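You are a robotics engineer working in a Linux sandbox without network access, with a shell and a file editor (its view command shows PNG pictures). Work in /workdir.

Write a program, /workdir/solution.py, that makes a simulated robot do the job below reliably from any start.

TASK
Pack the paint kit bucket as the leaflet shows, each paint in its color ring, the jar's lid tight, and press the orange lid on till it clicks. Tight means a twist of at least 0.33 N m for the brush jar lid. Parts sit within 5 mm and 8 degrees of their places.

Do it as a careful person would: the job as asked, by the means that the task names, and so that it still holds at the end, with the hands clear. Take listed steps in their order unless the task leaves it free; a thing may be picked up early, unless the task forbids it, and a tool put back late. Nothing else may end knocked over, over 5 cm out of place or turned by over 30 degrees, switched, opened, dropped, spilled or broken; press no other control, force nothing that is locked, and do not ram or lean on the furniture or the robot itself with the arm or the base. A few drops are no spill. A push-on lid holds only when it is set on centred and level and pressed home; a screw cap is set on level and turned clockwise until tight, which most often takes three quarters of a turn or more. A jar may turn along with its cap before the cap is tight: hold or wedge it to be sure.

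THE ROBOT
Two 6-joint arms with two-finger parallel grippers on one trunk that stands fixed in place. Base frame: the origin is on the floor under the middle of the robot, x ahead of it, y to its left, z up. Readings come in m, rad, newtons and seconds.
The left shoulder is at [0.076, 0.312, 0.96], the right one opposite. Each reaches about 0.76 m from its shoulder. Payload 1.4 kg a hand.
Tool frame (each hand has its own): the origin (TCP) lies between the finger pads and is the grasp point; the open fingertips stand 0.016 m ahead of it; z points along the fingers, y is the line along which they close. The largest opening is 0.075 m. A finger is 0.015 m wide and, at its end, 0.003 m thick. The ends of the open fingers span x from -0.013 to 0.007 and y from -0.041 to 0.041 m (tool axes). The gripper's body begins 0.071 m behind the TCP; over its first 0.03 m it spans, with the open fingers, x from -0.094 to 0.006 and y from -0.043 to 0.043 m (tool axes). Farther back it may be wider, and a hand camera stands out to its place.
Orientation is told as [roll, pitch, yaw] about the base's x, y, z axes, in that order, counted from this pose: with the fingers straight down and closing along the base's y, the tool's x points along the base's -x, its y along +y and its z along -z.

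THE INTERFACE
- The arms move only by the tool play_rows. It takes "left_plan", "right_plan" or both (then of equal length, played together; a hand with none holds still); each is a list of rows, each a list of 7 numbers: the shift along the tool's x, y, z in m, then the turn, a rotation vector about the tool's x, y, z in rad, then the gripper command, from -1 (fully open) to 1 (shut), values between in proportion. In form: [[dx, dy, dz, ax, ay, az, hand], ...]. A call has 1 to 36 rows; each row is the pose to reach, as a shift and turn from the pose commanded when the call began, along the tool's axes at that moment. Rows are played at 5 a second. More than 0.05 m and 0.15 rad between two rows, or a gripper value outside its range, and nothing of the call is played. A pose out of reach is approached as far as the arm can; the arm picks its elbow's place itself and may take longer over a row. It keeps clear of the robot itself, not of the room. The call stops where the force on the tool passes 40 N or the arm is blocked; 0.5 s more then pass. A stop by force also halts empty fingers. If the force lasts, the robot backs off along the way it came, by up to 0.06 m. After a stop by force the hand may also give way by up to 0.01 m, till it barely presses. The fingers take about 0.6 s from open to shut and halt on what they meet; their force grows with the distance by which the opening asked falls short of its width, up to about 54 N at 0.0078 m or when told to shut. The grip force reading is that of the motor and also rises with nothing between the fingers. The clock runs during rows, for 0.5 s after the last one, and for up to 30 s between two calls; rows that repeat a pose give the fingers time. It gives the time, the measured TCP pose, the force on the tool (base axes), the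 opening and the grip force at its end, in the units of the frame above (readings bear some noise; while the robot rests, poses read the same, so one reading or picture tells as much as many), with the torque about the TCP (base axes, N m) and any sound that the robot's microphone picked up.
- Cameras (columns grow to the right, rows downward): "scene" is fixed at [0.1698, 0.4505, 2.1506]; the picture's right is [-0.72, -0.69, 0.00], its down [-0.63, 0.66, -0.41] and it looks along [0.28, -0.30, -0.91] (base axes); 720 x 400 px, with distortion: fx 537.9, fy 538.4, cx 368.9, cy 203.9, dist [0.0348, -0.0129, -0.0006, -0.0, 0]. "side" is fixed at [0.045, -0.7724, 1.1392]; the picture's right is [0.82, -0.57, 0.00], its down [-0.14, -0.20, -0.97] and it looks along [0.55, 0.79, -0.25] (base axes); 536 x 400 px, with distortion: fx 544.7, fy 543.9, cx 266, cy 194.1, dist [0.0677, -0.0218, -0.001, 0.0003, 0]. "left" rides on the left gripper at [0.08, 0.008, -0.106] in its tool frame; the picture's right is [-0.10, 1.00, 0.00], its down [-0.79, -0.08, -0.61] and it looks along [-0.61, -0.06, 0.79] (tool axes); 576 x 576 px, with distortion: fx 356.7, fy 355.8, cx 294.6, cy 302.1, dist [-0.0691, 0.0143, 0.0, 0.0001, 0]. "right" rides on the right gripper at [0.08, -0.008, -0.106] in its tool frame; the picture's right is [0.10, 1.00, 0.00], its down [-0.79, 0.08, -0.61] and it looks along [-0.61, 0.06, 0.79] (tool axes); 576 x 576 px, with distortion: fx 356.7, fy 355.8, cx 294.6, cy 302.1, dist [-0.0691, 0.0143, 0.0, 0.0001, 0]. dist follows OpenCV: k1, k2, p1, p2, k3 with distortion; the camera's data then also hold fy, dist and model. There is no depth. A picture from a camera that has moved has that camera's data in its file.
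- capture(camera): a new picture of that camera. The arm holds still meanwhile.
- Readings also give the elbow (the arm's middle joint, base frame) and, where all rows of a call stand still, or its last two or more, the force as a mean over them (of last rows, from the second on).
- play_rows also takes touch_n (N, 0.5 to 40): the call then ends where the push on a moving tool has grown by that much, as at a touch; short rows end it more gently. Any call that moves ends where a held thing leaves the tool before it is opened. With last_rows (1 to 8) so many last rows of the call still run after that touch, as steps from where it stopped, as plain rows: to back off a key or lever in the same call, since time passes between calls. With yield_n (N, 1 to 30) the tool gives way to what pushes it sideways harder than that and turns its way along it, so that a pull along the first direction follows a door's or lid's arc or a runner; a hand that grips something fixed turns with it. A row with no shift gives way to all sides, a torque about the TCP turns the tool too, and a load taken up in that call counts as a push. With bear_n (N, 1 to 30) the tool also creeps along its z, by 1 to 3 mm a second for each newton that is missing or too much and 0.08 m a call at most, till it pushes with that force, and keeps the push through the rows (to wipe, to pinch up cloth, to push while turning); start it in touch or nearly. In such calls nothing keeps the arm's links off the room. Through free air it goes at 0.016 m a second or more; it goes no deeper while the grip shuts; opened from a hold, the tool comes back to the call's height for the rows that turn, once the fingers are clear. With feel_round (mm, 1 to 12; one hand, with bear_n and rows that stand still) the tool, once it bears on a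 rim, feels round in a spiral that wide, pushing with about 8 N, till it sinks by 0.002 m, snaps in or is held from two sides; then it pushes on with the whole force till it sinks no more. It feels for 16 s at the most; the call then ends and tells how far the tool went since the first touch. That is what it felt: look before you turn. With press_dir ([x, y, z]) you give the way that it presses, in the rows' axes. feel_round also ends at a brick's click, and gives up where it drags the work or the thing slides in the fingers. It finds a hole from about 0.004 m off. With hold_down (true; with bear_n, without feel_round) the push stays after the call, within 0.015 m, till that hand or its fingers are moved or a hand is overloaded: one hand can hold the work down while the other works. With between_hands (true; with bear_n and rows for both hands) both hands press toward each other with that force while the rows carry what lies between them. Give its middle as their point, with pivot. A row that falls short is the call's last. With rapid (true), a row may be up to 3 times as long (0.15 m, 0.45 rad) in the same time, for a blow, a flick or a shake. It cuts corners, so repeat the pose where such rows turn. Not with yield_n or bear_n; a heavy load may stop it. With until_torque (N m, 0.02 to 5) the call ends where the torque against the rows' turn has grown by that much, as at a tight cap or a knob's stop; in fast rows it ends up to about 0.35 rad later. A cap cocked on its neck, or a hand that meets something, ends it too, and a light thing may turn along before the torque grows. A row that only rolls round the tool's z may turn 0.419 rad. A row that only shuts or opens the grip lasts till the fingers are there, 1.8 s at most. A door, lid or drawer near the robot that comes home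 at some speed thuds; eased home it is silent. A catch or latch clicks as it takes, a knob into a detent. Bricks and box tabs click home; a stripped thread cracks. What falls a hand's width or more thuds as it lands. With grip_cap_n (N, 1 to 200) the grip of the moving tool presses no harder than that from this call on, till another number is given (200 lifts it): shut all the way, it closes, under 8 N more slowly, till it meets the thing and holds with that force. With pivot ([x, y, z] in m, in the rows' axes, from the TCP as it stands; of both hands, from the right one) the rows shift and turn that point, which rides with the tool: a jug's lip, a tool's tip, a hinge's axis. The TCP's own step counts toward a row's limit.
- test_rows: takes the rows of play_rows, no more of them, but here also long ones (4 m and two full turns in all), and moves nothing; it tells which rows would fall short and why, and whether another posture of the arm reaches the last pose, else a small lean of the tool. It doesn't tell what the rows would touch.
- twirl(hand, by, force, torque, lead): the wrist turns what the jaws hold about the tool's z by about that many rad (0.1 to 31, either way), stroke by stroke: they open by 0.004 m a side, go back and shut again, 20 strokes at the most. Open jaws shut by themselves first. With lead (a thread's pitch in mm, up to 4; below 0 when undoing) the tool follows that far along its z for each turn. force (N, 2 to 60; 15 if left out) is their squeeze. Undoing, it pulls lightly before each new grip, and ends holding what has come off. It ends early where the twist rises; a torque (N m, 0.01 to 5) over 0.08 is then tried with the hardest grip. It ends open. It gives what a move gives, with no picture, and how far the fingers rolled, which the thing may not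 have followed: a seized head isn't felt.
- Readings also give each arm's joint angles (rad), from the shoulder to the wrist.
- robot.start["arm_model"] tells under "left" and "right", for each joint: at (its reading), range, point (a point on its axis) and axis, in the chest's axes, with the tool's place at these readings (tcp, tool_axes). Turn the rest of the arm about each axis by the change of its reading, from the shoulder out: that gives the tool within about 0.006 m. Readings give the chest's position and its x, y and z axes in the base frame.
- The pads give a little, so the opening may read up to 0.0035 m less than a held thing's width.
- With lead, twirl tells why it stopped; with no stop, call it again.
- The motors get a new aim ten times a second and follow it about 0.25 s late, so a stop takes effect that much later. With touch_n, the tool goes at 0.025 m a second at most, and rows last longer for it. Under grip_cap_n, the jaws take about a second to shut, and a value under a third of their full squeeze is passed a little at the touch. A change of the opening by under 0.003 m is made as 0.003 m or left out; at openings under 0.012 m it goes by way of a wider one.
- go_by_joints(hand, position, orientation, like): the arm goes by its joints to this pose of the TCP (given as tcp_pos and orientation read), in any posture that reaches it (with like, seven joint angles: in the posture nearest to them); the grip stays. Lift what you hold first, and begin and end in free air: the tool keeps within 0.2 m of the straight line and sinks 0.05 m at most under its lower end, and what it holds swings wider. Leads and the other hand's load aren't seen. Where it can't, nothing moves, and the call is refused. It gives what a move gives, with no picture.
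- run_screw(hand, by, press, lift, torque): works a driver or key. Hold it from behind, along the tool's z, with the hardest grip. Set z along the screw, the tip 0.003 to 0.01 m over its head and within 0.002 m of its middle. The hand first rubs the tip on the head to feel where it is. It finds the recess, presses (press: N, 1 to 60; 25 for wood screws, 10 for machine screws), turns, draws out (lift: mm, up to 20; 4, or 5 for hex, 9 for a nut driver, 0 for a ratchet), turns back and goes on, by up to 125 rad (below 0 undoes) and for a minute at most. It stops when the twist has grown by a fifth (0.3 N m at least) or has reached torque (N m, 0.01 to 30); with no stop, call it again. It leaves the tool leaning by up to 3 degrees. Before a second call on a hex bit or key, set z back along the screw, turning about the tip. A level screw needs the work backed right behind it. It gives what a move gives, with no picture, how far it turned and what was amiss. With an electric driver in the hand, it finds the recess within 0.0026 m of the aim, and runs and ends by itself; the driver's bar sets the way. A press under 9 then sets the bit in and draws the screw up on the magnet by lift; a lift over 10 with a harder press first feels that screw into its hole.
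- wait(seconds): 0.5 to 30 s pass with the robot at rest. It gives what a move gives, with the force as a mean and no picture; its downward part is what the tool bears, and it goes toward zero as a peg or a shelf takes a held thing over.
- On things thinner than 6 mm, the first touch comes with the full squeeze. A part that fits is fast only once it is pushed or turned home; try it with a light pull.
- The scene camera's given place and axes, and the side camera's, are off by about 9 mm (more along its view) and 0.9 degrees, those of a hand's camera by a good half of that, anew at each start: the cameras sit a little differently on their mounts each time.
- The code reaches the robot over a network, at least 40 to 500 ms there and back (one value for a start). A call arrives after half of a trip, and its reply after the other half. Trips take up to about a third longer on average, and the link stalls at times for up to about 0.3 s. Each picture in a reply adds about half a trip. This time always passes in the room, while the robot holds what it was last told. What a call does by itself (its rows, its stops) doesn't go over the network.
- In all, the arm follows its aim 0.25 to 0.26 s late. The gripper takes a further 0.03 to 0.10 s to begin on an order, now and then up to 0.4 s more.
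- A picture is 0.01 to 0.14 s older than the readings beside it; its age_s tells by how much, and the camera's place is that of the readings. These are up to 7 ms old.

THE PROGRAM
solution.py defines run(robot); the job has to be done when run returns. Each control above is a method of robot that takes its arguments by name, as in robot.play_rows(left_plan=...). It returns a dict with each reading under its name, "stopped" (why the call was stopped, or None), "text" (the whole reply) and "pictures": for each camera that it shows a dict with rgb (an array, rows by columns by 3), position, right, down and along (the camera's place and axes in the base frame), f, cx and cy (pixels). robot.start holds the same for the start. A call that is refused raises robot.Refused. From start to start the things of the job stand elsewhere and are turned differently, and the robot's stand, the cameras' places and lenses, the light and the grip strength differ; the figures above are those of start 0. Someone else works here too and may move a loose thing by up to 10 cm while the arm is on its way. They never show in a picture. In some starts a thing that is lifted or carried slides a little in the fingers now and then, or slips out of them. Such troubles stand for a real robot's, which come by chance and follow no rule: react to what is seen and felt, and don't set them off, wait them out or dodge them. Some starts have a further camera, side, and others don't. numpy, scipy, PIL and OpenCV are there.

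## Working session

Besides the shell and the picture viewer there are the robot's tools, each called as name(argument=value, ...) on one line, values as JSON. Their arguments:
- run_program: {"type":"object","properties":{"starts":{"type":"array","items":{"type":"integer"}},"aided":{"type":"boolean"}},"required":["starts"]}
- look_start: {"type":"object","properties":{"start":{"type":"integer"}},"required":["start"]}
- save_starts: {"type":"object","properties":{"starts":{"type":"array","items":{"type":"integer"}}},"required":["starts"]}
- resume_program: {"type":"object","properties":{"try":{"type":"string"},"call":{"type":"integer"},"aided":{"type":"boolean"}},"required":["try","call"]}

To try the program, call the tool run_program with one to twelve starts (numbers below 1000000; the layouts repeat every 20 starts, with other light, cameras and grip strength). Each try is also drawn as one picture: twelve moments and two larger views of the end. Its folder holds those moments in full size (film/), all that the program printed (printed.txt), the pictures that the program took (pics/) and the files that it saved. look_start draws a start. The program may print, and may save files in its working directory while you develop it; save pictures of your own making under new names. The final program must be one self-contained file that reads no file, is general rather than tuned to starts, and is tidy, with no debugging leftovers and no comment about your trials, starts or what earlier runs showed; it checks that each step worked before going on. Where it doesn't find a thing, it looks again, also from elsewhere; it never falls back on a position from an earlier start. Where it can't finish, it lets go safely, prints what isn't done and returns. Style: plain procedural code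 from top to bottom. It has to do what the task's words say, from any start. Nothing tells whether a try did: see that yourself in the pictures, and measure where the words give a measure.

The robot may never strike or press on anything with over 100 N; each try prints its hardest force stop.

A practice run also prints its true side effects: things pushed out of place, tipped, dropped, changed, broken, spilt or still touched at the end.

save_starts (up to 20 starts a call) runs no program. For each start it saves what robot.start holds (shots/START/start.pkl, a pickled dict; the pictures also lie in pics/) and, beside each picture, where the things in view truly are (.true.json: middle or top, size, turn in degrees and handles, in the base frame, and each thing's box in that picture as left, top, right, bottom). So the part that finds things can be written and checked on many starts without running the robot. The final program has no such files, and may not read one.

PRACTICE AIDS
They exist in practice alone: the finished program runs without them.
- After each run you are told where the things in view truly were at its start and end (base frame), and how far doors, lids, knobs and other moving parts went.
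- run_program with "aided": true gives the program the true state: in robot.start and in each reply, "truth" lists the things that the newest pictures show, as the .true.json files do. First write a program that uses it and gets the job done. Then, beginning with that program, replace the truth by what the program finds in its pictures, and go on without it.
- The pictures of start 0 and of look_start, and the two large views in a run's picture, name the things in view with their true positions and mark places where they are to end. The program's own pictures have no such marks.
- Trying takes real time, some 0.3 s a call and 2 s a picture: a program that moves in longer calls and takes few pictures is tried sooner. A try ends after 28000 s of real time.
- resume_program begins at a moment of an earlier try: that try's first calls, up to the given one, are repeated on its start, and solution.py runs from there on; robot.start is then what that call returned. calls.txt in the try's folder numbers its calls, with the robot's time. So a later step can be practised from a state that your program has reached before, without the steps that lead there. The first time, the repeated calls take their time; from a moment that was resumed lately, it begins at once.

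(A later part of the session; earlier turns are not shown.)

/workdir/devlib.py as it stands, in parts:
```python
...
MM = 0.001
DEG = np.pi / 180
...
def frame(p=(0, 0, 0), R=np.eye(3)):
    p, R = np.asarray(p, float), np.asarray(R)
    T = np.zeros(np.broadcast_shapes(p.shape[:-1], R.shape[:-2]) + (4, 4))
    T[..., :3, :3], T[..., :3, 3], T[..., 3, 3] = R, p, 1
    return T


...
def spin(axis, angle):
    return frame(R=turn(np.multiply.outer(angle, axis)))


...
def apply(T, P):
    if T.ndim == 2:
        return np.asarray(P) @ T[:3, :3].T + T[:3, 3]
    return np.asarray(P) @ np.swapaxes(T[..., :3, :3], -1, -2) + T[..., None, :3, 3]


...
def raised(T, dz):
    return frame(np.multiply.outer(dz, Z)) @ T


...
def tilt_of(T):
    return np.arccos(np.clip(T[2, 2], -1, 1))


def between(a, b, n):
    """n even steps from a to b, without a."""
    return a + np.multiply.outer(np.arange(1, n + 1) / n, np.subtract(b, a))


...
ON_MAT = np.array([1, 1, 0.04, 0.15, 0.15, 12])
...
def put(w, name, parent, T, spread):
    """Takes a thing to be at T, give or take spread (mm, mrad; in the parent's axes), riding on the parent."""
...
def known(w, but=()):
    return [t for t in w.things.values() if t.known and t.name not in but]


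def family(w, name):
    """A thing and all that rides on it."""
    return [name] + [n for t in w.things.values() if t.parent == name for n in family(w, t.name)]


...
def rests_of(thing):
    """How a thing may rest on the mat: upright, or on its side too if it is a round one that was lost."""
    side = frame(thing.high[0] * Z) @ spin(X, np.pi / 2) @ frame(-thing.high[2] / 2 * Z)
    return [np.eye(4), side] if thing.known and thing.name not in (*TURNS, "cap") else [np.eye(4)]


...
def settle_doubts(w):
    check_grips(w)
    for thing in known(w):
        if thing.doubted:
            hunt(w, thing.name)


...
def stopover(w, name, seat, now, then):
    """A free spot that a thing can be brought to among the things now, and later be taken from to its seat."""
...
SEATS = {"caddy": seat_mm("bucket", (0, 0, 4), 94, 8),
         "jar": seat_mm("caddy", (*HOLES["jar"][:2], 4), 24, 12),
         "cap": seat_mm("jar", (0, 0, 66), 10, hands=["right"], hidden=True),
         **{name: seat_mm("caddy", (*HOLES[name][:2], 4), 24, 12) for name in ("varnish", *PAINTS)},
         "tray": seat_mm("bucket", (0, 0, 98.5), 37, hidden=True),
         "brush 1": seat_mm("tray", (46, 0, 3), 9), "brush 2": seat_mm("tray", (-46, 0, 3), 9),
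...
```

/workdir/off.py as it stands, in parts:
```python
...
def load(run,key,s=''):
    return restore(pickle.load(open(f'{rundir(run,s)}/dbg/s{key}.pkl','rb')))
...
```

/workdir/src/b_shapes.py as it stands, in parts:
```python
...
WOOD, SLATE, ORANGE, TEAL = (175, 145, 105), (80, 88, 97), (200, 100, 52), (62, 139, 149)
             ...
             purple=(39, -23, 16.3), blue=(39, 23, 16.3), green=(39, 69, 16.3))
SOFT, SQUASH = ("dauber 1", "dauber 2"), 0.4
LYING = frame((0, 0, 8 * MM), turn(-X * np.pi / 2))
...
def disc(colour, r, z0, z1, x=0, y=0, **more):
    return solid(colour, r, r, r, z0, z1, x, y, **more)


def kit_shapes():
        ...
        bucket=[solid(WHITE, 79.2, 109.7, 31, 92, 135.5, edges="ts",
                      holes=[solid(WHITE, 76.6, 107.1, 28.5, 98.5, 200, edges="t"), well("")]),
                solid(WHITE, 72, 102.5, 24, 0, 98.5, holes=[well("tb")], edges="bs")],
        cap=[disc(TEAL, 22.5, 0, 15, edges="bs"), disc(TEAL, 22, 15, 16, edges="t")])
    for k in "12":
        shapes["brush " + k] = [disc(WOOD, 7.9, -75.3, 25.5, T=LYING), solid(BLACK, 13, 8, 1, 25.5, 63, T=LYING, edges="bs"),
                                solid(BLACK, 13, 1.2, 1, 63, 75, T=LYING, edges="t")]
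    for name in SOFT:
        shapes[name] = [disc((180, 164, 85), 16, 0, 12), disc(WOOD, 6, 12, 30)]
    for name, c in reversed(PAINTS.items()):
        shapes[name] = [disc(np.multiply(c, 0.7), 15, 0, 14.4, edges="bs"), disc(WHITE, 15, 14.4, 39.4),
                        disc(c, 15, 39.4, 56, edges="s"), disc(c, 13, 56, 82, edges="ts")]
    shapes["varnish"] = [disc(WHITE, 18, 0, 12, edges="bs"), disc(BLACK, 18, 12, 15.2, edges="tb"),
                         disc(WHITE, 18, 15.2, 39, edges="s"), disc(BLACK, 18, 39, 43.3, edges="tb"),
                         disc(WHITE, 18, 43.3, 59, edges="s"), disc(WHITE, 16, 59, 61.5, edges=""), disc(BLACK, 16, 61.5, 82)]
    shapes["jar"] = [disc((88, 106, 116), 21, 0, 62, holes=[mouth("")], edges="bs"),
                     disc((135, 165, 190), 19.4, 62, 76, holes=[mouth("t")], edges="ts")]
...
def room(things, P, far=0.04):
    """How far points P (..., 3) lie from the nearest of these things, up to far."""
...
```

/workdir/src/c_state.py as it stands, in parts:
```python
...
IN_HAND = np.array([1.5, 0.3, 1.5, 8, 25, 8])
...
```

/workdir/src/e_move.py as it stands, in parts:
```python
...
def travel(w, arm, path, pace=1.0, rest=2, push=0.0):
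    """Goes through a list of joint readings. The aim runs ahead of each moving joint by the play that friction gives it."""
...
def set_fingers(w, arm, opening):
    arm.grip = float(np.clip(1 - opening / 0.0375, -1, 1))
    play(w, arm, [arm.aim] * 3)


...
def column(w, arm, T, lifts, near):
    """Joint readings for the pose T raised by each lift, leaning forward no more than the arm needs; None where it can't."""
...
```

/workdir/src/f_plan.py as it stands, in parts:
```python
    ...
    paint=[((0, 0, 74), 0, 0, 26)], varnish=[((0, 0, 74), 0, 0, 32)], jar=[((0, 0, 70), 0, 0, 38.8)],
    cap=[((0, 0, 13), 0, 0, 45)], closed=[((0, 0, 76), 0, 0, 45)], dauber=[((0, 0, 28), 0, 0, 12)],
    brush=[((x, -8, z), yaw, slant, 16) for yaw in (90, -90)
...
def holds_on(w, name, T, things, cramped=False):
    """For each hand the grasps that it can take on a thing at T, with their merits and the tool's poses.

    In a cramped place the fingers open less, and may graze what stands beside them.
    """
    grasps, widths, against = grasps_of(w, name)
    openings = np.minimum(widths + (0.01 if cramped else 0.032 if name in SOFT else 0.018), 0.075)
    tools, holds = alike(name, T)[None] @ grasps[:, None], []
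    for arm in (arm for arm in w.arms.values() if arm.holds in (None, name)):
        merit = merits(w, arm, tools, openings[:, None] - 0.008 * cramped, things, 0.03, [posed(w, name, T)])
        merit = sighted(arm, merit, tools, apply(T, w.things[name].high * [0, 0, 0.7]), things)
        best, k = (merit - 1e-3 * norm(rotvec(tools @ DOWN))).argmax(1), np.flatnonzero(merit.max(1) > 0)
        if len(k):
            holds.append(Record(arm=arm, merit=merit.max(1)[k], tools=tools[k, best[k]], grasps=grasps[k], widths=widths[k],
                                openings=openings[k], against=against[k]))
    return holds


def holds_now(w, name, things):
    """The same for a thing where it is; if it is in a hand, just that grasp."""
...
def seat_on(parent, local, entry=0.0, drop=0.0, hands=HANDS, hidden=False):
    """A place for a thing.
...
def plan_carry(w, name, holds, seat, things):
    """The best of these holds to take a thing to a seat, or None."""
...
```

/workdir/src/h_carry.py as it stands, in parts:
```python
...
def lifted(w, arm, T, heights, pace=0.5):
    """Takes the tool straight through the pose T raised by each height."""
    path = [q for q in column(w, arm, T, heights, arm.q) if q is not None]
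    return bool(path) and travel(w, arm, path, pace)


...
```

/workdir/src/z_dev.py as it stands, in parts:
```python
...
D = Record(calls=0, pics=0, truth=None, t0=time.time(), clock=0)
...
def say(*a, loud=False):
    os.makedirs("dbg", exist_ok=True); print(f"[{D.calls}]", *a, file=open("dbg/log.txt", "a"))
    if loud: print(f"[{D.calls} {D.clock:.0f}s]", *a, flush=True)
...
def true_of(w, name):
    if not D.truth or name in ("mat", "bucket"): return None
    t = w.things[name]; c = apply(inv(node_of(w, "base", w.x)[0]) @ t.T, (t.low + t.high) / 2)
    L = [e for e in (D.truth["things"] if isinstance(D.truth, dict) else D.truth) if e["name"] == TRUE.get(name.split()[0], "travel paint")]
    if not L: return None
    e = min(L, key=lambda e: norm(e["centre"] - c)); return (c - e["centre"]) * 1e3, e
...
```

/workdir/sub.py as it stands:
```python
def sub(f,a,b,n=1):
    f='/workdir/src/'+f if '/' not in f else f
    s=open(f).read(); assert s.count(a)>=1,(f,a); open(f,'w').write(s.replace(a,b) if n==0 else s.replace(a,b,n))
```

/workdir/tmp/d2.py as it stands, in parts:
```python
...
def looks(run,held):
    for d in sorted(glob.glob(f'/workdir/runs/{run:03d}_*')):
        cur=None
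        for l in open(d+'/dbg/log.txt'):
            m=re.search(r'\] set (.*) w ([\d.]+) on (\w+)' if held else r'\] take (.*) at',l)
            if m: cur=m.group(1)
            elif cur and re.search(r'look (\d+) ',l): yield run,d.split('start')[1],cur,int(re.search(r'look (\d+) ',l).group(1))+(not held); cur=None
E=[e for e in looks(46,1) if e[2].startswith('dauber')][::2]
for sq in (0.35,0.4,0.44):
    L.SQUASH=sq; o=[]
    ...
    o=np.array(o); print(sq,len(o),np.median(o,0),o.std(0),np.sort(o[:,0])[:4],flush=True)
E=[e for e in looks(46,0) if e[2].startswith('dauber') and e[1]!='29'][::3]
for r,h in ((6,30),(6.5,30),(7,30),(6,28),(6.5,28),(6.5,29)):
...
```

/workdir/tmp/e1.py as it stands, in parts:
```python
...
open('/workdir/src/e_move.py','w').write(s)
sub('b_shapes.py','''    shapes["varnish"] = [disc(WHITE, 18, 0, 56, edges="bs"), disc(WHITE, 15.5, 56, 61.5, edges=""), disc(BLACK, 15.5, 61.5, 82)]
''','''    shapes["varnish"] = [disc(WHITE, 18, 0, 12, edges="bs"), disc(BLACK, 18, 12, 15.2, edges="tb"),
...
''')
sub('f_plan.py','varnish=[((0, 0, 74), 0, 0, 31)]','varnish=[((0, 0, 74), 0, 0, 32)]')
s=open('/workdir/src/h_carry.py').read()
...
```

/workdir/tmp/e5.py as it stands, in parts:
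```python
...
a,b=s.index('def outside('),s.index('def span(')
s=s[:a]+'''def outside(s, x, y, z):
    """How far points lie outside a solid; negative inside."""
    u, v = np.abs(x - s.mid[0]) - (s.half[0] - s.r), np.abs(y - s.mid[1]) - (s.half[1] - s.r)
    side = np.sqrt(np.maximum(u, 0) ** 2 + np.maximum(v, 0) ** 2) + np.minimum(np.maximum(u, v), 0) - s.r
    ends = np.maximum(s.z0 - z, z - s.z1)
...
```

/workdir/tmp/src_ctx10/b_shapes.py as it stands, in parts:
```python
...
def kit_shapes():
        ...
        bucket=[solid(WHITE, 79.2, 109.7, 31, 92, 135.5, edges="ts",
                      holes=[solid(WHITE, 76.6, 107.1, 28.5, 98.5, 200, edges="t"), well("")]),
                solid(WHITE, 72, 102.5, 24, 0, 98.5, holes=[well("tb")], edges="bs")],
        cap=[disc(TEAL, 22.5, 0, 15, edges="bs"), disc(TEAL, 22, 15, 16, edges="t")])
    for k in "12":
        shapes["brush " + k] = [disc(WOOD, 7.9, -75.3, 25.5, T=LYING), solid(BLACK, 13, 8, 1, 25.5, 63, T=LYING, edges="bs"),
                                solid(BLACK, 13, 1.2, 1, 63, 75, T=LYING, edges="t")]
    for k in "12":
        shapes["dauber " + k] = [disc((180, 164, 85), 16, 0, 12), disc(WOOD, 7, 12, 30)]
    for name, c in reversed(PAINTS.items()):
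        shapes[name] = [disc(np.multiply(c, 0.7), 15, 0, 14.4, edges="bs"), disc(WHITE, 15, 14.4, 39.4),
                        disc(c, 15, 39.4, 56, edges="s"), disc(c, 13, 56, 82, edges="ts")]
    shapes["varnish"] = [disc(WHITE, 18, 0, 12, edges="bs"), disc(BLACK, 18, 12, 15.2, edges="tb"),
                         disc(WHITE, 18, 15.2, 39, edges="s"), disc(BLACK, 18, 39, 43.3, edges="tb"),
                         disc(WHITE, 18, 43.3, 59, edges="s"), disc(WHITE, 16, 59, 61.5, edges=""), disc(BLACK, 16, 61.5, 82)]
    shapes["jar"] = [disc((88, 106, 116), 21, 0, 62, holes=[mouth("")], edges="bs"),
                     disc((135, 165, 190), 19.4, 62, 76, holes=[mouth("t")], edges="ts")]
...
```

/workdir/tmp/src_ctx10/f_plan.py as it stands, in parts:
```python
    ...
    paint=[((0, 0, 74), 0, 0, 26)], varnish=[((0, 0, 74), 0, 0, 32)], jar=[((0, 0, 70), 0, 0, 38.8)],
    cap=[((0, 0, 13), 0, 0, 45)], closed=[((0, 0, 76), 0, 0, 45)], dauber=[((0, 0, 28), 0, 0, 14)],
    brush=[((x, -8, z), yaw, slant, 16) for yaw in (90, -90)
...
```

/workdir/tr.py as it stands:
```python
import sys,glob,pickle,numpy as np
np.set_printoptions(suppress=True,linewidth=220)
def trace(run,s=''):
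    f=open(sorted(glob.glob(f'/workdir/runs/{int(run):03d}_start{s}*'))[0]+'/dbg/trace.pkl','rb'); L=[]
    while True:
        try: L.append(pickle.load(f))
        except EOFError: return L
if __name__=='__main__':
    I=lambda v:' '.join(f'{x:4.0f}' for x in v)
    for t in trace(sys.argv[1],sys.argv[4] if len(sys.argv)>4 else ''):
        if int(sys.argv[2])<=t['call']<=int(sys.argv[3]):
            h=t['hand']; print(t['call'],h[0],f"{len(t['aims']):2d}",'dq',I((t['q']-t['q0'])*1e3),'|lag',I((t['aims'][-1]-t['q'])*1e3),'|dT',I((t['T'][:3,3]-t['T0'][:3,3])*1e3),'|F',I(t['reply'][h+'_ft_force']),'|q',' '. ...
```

```bash
cd /workdir && python - <<'E'
from sub import sub
sub('b_shapes.py','disc(WOOD, 6, 12, 30)','disc(WOOD, 7, 12, 30)')
sub('f_plan.py','dauber=[((0, 0, 28), 0, 0, 12)]','dauber=[((0, 0, 28), 0, 0, 14)]')
sub('f_plan.py','0.032 if name in SOFT','0.03 if name in SOFT')
sub('b_shapes.py','"dauber 2"), 0.4','"dauber 2"), 0.36')
s=open('tmp/d2.py').read().replace('(0.35,0.4,0.44)','(0.35,0.365)'); s=s[:s.index("E=[e for e in looks(46,0)")]; open('tmp/d2.py','w').write(s)
E
./r tmp/d2.py
cat > tmp/l1.py <<'E'
# is there a plan for things lying on their side?
from off import *
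import devlib as L
rng=np.random.default_rng(0)
for step,name in ((17,'varnish'),(18,'yellow'),(21,'purple'),(23,'green'),(15,'jar'),(27,'dauber 1')):
    w=load(46,step,'22'); t=w.things[name]; T0=t.T; o=f'{name}: '
    for yaw in range(0,360,30):
        side=rests_of(t)[1]
        for k in range(30):
            T=frame(T0[:3,3]*[1,1,0]+np.r_[rng.normal(size=2)*.04,0])@spin(Z,yaw*DEG)@side
            if room(known(w,['mat',name]),apply(T,t.skin)).min()>0.002: break
        put(w,name,None,T,ON_MAT); things=known(w,family(w,name)); t0=time.time(); H=holds_now(w,name,things)
        p=plan_carry(w,name,H,SEATS[name],things)
        if p: r='direct'
        else:
            try: seat=stopover(w,name,SEATS[name],things,things); p=plan_carry(w,name,H,seat,things); r=f'{p.arm.name[0]}{np.arccos(-p.tool[2,2])/DEG:.0f}m{p.merit:.1f}' if p else f'no{len(H)}'
            except RuntimeError: r='ERR'
        o+=f'{yaw}:{r} '
    print(o,flush=True)
E
time ./r tmp/l1.py
```

```text
0.35 21 [80.4 -1.2  0.1  1. ] [4.7 2.  0.2 1.4] [68.3 69.8 71.7 73.7]
0.365 21 [80.  -0.6  0.1 -0.9] [4.2 2.  0.2 1. ] [69.8 71.8 72.7 73.3]
varnish: 0:direct 30:no0 60:no0 90:no0 120:no0 150:no0 180:no0 210:no0 240:no0 270:no0 300:no0 330:l47m1.3 
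yellow: 0:no0 30:no0 60:no0 90:no0 120:no0 150:no0 180:l33m4.1 210:l38m4.5 240:l38m4.1 270:l45m3.5 300:l45m3.5 330:l38m4.5 
purple: 0:no0 30:no0 60:no0 90:no0 120:no0 150:direct 180:direct 210:direct 240:l45m3.5 270:l45m3.5 300:l45m3.5 330:direct 
green: 0:no0 30:l33m4.1 60:no0 90:no0 120:no0 150:no0 180:l38m4.5 210:l45m3.5 240:l45m3.5 270:r38m3.9 300:l45m3.5 330:no0 
jar: 0:no0 30:no0 60:no0 90:no0 120:no0 150:no0 180:l52m3.4 210:no0 240:no0 270:l47m1.4 300:no0 330:no0 
dauber 1: 0:direct 30:direct 60:no0 90:no0 120:direct 150:direct 180:direct 210:direct 240:r45m4.7 270:r45m4.7 300:r45m4.7 330:direct 
real	4m51.830s
user	4m35.789s
sys	0m16.174s
```

```bash
cd /workdir && grep -l "left the tool\|LOST" runs/*/dbg/log.txt; for d in $(grep -l "left the tool\|LOST" runs/*/dbg/log.txt); do grep -H "left the tool\|LOST" $d | cut -c1-170; done; ./sm 40 13; python tr.py 46 23 26 20;  python tr.py 46 72 75 20
```

```text
runs/040_start13/dbg/log.txt
runs/046_start20/dbg/log.txt
runs/040_start13/dbg/log.txt:[140]   ! play_rows {} stopped in row 1 (left hand): the held thing left the tool; the commanded pose is now the measured one
runs/040_start13/dbg/log.txt:[140] NOTE LOST bucket at [621.4   2.9  20.9]
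runs/046_start20/dbg/log.txt:[26]   ! play_rows {} stopped in row 7 (right hand): the held thing left the tool; the commanded pose is now the measured one
runs/046_start20/dbg/log.txt:[26] NOTE LOST brush 1 at [440.2 -14.2 140.4]
runs/046_start20/dbg/log.txt:[75]   ! play_rows {} stopped in row 5 (right hand): the held thing left the tool; the commanded pose is now the measured one
runs/046_start20/dbg/log.txt:[75] NOTE LOST brush 2 at [498.  -16.   96.6]
#### /workdir/runs/040_start13

0 brush 1 [11] R21/92 ->(407 -253) v 
1 brush 2 [42] R8/91 ->(456 -423) v 
2 cap [62] R30/72 ->(578 -422) v 
3 dauber 1 [83] R0/-72 ->(415 -389) v 
4 dauber 2 [104] R22/0 ->(588 -184) v 
13 bucket [124] L30/0 ->(455 -30) {play_rows {} stopped in row 1 (left hand): the held thing left the tool; the commanded p} SET-FAIL[140] NOTE LOST bucket at [621.4   2.9  20.9] hunt bucket L30/4 ->(455 -30) v 
14 caddy [171] R30/90 v 
15 jar [201] L20/84 v 
16 cap [240] R10/-120 v screw_on regrip regrip tighten v 
17 varnish [391] L37/-12 xv 
18 yellow [435] L10/-18 v 
19 orange [468] L0/-30 v 
20 red [494] L10/1 v 
21 purple [528] L22/1 xxxxxxxv 
22 blue [622] L10/18 v 
23 green [652] L10/74 xv 
24 tray [717] R37/0 xxxxxxxxxxSET-FAIL[838] v 
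25 brush 1 [860] R22/90 v 
26 brush 2 [890] R0/1 v 
27 dauber 1 [924] R22/0 v 
28 dauber 2 [953] R22/-0 v 
29 lid [978] draw_near L30/-90 xv {play_rows {} heard: snap} END real 2501 

24 r  2 dq   -1   -1    1    1   -1    1 |lag    1    1   -1   -1    1   -1 |dT   -0    0    0 |F   -1   -0    0 |q 0.69 0.94 1.28 0.73 1.45 -0.84
25 r  3 dq   -1   -2    3   -3   -2   -1 |lag    2    3   -4    1    3    0 |dT   -0   -0   -0 |F    0   -1   -0 |q 0.68 0.94 1.29 0.73 1.45 -0.84
26 r  8 dq   -0 -141 -315  456    2   -0 |lag    3   38 -123  104    1    0 |dT   -1    0  140 |F    0   -0   -1 |q 0.68 0.80 0.97 1.18 1.45 -0.84
72 r  9 dq   -6  -10   22  -33   -9    1 |lag  -10   10   17  -32  -13   10 |dT    2   -0    0 |F   -1    1    5 |q 0.68 0.85 1.51 0.29 1.64 -0.89
73 r  2 dq    1   -0   -2    4    2    0 |lag   -1    0    2   -4   -2   -0 |dT    0    0    0 |F   -0   -0    1 |q 0.68 0.85 1.50 0.30 1.64 -0.89
74 r  3 dq    0    0   -0    0    0    0 |lag   -1   -0    3   -4   -2   -1 |dT    0    0    0 |F   -1   -1    0 |q 0.68 0.85 1.50 0.30 1.64 -0.89
75 r  5 dq    0 -162 -120  286    2   -1 |lag   -2  -21  -35   27   -4    1 |dT   -2   -1   95 |F   -1   -0   -3 |q 0.68 0.69 1.38 0.58 1.64 -0.90
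```

```bash
cd /workdir && python - <<'E'
from sub import sub
sub('b_shapes.py','"dauber 2"), 0.36','"dauber 2"), 0.357')
E
cat > tmp/inj.py <<'E'
# injected troubles: DROPS names are let fall after the lift, SLIDES names are gripped higher than believed
DROPS = {}; SLIDES = {}
_take0 = take
def take(w, name, plan):
    s = SLIDES.pop(name, 0) * MM if name not in DROPS else 0
    if s: plan.tool = raised(plan.tool, s)
    ok = _take0(w, name, plan); arm = plan.arm
    if ok and s:
        put(w, name, arm.name, raised(w.things[name].T, s), IN_HAND); say(f"NOTE INJECT slide {name} {s * 1e3:.0f}")
    if ok and name in DROPS:
        h = DROPS.pop(name); lifted(w, arm, arm.T, between(0, h, 4)); say(f"NOTE INJECT drop {name}")
        arm.grip = 1 - (arm.width + 0.002) / 0.0375
        travel(w, arm, column(w, arm, frame([0, 0.012, 0]) @ arm.T, [0.01, 0.02], arm.q), 0.5); set_fingers(w, arm, 0); return False
    return ok
E
cat > tmp/a1.py <<'E'
DROPS = {"dauber 1": 0.1}; SLIDES = {"dauber 2": 7}
def AFTER(w):
    for name in ("cap", "jar", "blue", "varnish", "orange", "dauber 2"):
        DROPS[name] = 0.11
        things = known(w, [name]); plan = plan_carry(w, name, holds_now(w, name, things), seat_on(None, w.things[name].T), things)
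        take(w, name, plan); settle_doubts(w); D.focus = name; a = true_of(w, name)
        say("NOTE after drop", name, a[0], a[1]["tilt"], tilt_of(w.things[name].T) / DEG)
E
python build.py dev STOP=5 VERB=1 "RESUME=('046_start29',3)" tmp/inj.py tmp/a1.py
```

```text
(no output)
```

resume_program(try="046_start29", call=101, aided=true)

```text
start 29: the program ran to its end; ended at 532 s after 167 calls; force stops 0; side effects: none; picture: runs/049_start29/film.png
truly, at the start (base frame, m): paint caddy middle [0.505, -0.29, 0.791], turned -90.0 degrees; travel paint middle [0.455, 0.253, 0.79], turned -16.0 degrees; travel paint middle [0.525, 0.385, 0.79], turned 95.0 degrees; travel paint middle [0.455, 0.385, 0.79], turned -90.0 degrees; travel paint middle [0.525, 0.253, 0.79], turned 169.0 degrees; travel paint middle [0.455, 0.187, 0.79], turned 21.0 degrees; travel paint middle [0.455, 0.319, 0.79], turned -53.0 degrees; varnish bottle middle [0.525, 0.319, 0.79], turned -10.0 degrees; brush jar middle [0.525, 0.187, 0.787], turned -90.0 degrees; brush tray middle [0.68, -0.295, 0.766], turned -90.0 degrees; short foam brush middle [0.445, -0.01, 0.757], turned -90.0 degrees; sponge dauber middle [0.45, -0.14, 0.764], turned -90.0 degrees; short foam brush middle [0.5, -0.01, 0.757], turned -90.0 degrees; sponge dauber middle [0.515, -0.14, 0.764], turned -90.0 degrees; brush jar lid middle [0.455, 0.13, 0.757], turned -90.0 degrees; paint kit lid middle [0.665, 0.285, 0.768], turned -90.0 degrees
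truly, at the end (base frame, m): paint caddy middle [0.505, -0.29, 0.791], turned -90.0 degrees; travel paint middle [0.455, 0.253, 0.79], turned -16.0 degrees; travel paint middle [0.523, 0.385, 0.79], turned 95.0 degrees; travel paint middle [0.455, 0.385, 0.79], turned -90.0 degrees; travel paint middle [0.525, 0.253, 0.79], turned 169.0 degrees; travel paint middle [0.411, 0.23, 0.764], turned 44.0 degrees; travel paint middle [0.455, 0.319, 0.79], turned -53.0 degrees; varnish bottle middle [0.523, 0.319, 0.79], turned -10.0 degrees; brush jar middle [0.521, 0.188, 0.787], turned -90.0 degrees; brush tray middle [0.68, -0.295, 0.766], turned -90.0 degrees; short foam brush middle [0.455, -0.428, 0.757], turned 179.0 degrees; sponge dauber middle [0.413, -0.392, 0.764], turned -91.0 degrees; short foam brush middle [0.413, -0.258, 0.757], turned -90.0 degrees; sponge dauber middle [0.464, 0.133, 0.764], turned 1.0 degrees; brush jar lid middle [0.573, -0.427, 0.757], turned -138.0 degrees; paint kit lid middle [0.665, 0.285, 0.768], turned -90.0 degrees
[268 531s] END real 232
```

```bash
cd /workdir && ./lg 49 | cut -c1-170
```

```text
[101] == STEP 3 clea dauber 1 real 0
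[101] take dauber 1 at [514.9 -137.1 -0.1] right merit 5.4 lean 22 bearing -45
[105] look 27 r all 0.87 | dauber 1 0.73/78 err [1.5 2.7 -3.1] tilt 0.0/0
[109] look 28 r all 0.81 | dauber 1 0.62/79 err [1.5 2.7 -2.9] tilt 0.0/0
[111] shut 7.4
[111] take -> True
[112] NOTE INJECT drop dauber 1
[113] ! play_rows {} heard: thud
[114] shut 0.0
[114] NOTE LOST dauber 1 at [514.6 -128.9 117.7]
[114] hunt dauber 1
[117] look 29 r all 0.89 | dauber 1 0.88/72 err [1.3 3.2 -3.1] tilt 0.0/0
[118] look 30 r all 0.89 | dauber 1 0.90/72 err [1.4 3.1 -3.1] tilt 0.0/0
[118] hunt -> None
[118] take dauber 1 at [513.8 -137.2 -0. ] right merit 5.4 lean 30 bearing -45
[121] look 31 r all 0.85 | dauber 1 0.68/79 err [1.3 3. -2.8] tilt 0.0/0
[125] look 32 r all 0.75 | dauber 1 0.62/79 err [1.3 3. -2.7] tilt 0.0/0
[127] look 33 r all 0.76 | dauber 1 0.65/79 err [1.3 2.9 -2.8] tilt 0.0/0
[130] shut 7.4
[130] take -> True
[130] set dauber 1 w 7.4 on None [462. 138. 0.]
[134] look 34 r all 0.85 | dauber 1 0.84/50 err [0.9 4.2 -2.8] tilt 1.3/0
[138] look 35 r all 0.84 | dauber 1 0.78/50 err [0.2 4. -3.1] tilt 1.0/1
[139] lower True from [0.6 -1.4 -4.6] to [1.1 -0.8 0.1] q2 0.80 drop 0 Fz 1.2->1.9
[143] look 36 r all 0.82 | dauber 1 0.76/79 err [0.7 4.6 -3.5] tilt 0.0/0
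[143] set_down -> True
[143] == STEP 4 clea dauber 2 real 73
[143] take dauber 2 at [449.4 -138.4 0.3] right merit 5.7 lean 8 bearing 0
[147] look 37 r all 0.87 | dauber 2 0.70/77 err [0.6 2.1 -3. ] tilt 0.0/0
[150] look 38 r all 0.83 | dauber 2 0.67/78 err [0.6 2.2 -3. ] tilt 0.0/0
[152] shut 7.1
[152] take -> True
[152] NOTE INJECT slide dauber 2 7
[152] set dauber 2 w 7.1 on None [414.4 -391. 0. ]
[155] look 39 r all 0.86 | dauber 2 0.68/47 err [1.2 2.1 0.8] tilt 0.7/1
[159] look 40 r all 0.82 | dauber 2 0.84/50 err [0.8 2. -0.4] tilt 1.5/1
[162] lower True from [-1.5 0. -4.6] to [0.4 -0.4 1.7] q2 1.77 drop 0 Fz 1.4->12.0
[166] look 41 r all 0.87 | dauber 2 0.82/77 err [2.4 1.9 -2.9] tilt 0.0/0
[166] set_down -> True
[166] STOP 5
[166] take cap at [576.5 -425. 0. ] right merit 5.5 lean 22 bearing -30
[168] look 42 r all 0.93 | cap 0.85/61 err [2.1 1.4 -3.3] tilt 0.0/0
[171] look 43 r all 0.81 | cap 0.76/66 err [2. 1.4 -3.2] tilt 0.0/0
[175] look 44 r all 0.85 | cap 0.83/66 err [2. 1.4 -3.2] tilt 0.0/0
[178] look 45 r all 0.84 | cap 0.79/66 err [2. 1.4 -3.2] tilt 0.0/0
[180] shut 43.7
[180] take -> True
[181] NOTE INJECT drop cap
[182] ! play_rows {} heard: thud
[183] shut 0.0
[183] NOTE LOST cap at [572.9 -417.3 120.3]
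[183] hunt cap
[186] look 46 r all 0.89 | cap 0.95/51 err [2.6 2.1 -3.1] tilt 0.0/0
[187] look 47 r all 0.88 | cap 0.91/51 err [2.6 2.1 -3.1] tilt 0.0/0
[187] hunt -> None
[187] NOTE after drop cap [2.6 2.1 -3.1] 0 0.0005568954174008388
[187] take jar at [524.2 191.9 0.3] left merit 5.7 lean 8 bearing 2
[190] look 48 l all 0.80 | jar 0.87/118 err [0.5 5.1 -2. ] tilt 0.0/0
[195] look 49 l all 0.79 | jar 0.78/130 err [0.6 5.2 -0.9] tilt 0.0/0
[199] shut 37.5
[199] take -> True
[200] NOTE INJECT drop jar
[201] ! play_rows {} heard: thud
[202] shut 0.0
[202] NOTE LOST jar at [521.9 203.6 121.6]
[202] hunt jar
[205] look 50 l all 0.83 | jar 0.78/129 err [1. 4.7 -1.7] tilt 0.0/0
[206] look 51 l all 0.82 | jar 0.72/129 err [1. 4.7 -1.8] tilt 0.0/0
[206] hunt -> None
[206] NOTE after drop jar [1. 4.7 -1.8] 0 0.008439537817807232
[206] take blue at [452.6 191.9 0.1] left merit 5.7 lean 8 bearing -1
[208] look 52 l all 0.79 | blue 0.81/94 err [-0.8 5.2 -1.3] tilt 0.0/0
[211] look 53 l all 0.78 | blue 0.79/95 err [-0.8 5.2 -1.3] tilt 0.0/0
[214] shut 24.8
[214] take -> True
[215] NOTE INJECT drop blue
[216] ! play_rows {} heard: thud
[217] shut 0.0
[217] NOTE LOST blue at [450.2 200.9 125. ]
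[217] hunt blue
[220] look 54 l all 0.79 low:blue0.1/92 | blue 0.08/92 err [-3.1 -51.8 -1.2] tilt 0.0/0
[220] locate -> ['blue']
[220] NOTE found_anew blue by [-13.8 4.1 13.9]
[221] look 55 l all 0.84 | blue 0.93/111 err [-0.9 5.4 -2.2] tilt 90.0/90
[221] hunt -> None
[221] NOTE after drop blue [-0.9 5.4 -2.2] 90 89.99863480819724
[221] take varnish at [523. 326.1 -0.1] left merit 5.7 lean 8 bearing 3
[223] look 56 l all 0.74 | varnish 0.75/118 err [-0.3 7.4 -1.2] tilt 0.0/0
[227] look 57 l all 0.74 | varnish 0.81/123 err [-0.3 7.4 -1.2] tilt 0.0/0
[229] shut 30.7
[229] take -> True
[230] NOTE INJECT drop varnish
[231] ! play_rows {} heard: thud
[232] shut 0.0
[232] NOTE LOST varnish at [523.7 335.1 129.7]
[232] hunt varnish
[235] look 58 l all 0.79 | varnish 0.72/108 err [0.2 7.8 -1.3] tilt 0.0/0
[236] look 59 l all 0.79 | varnish 0.72/108 err [0.2 7.8 -1.3] tilt 0.0/0
[236] hunt -> None
[236] NOTE after drop varnish [0.2 7.8 -1.3] 0 0.0019628846593564347
[236] take orange at [522.8 393.4 0. ] left merit 5.7 lean 8 bearing -1
[238] look 60 l all 0.73 | orange 0.81/93 err [-0.5 8.8 -1.2] tilt 0.0/0
[241] look 61 l all 0.70 | orange 0.66/94 err [-0.5 8.6 -1.1] tilt 0.0/0
[244] shut 24.5
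[244] take -> True
[245] NOTE INJECT drop orange
[246] ! play_rows {} heard: thud
[247] shut 0.0
[247] NOTE LOST orange at [520.4 401.4 118.9]
[247] hunt orange
[250] look 62 l all 0.79 | orange 0.76/93 err [-0.1 9.2 -1.3] tilt 0.0/0
[251] look 63 l all 0.79 | orange 0.75/93 err [-0.1 9.3 -1.3] tilt 0.0/0
[251] hunt -> None
[251] NOTE after drop orange [-0.1 9.3 -1.3] 0 0.006776151439721746
[251] take dauber 2 at [416. -391. 0.] right merit 5.7 lean 8 bearing 60
[254] look 64 r all 0.84 | dauber 2 0.70/77 err [2.7 2.7 -0.4] tilt 0.0/0
[257] look 65 r all 0.80 | dauber 2 0.65/77 err [2.7 2.7 -0.3] tilt 0.0/0
[261] shut 7.4
[261] take -> True
[262] NOTE INJECT drop dauber 2
[263] ! play_rows {} heard: thud
[264] shut 0.0
[264] NOTE LOST dauber 2 at [414. -381.2 129.8]
[264] hunt dauber 2
[267] look 66 r all 0.84 | dauber 2 0.79/73 err [2.8 2. -0.4] tilt 0.0/0
[268] look 67 r all 0.84 | dauber 2 0.78/73 err [2.8 2. -0.4] tilt 0.0/0
[268] hunt -> None
[268] NOTE after drop dauber 2 [2.8 2. -0.4] 0 0.0024476147821530323
[268] END real 232
```

```bash
cd /workdir && ls && wc -l src/*.py && cat build.py
```

```text
__pycache__
bench.py
build.py
dbg
dev.py
devlib.py
lg
lib.py
m.py
off.py
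pe
pics
pk.py
r
runs
shots
sm
solution.py
src
start0
sub.py
tmp
tr.py
var
z.py
    89 src/a_geom.py
   180 src/b_shapes.py
   224 src/c_state.py
   359 src/d_sight.py
   215 src/e_move.py
   134 src/f_plan.py
   233 src/g_find.py
   276 src/h_carry.py
   184 src/i_lids.py
   106 src/j_job.py
   139 src/z_dev.py
  2139 total
import sys,glob
parts=[open(f).read().rstrip('\n') for f in sorted(glob.glob('/workdir/src/[a-y]_*.py'))]
open('/workdir/lib.py','w').write('\n\n\n'.join(parts)+'\n')
if len(sys.argv)>1 and sys.argv[1]=='final': open('/workdir/solution.py','w').write('\n\n\n'.join(parts)+'\n')
elif len(sys.argv)>1:
    parts.append(open('/workdir/src/z_dev.py').read())
    for a in sys.argv[1:]:
        if a.endswith('.py'): parts.append(open(a).read())
        elif '=' in a: parts.append(a)
    open('/workdir/solution.py','w').write('\n\n\n'.join(parts)+'\n')
```

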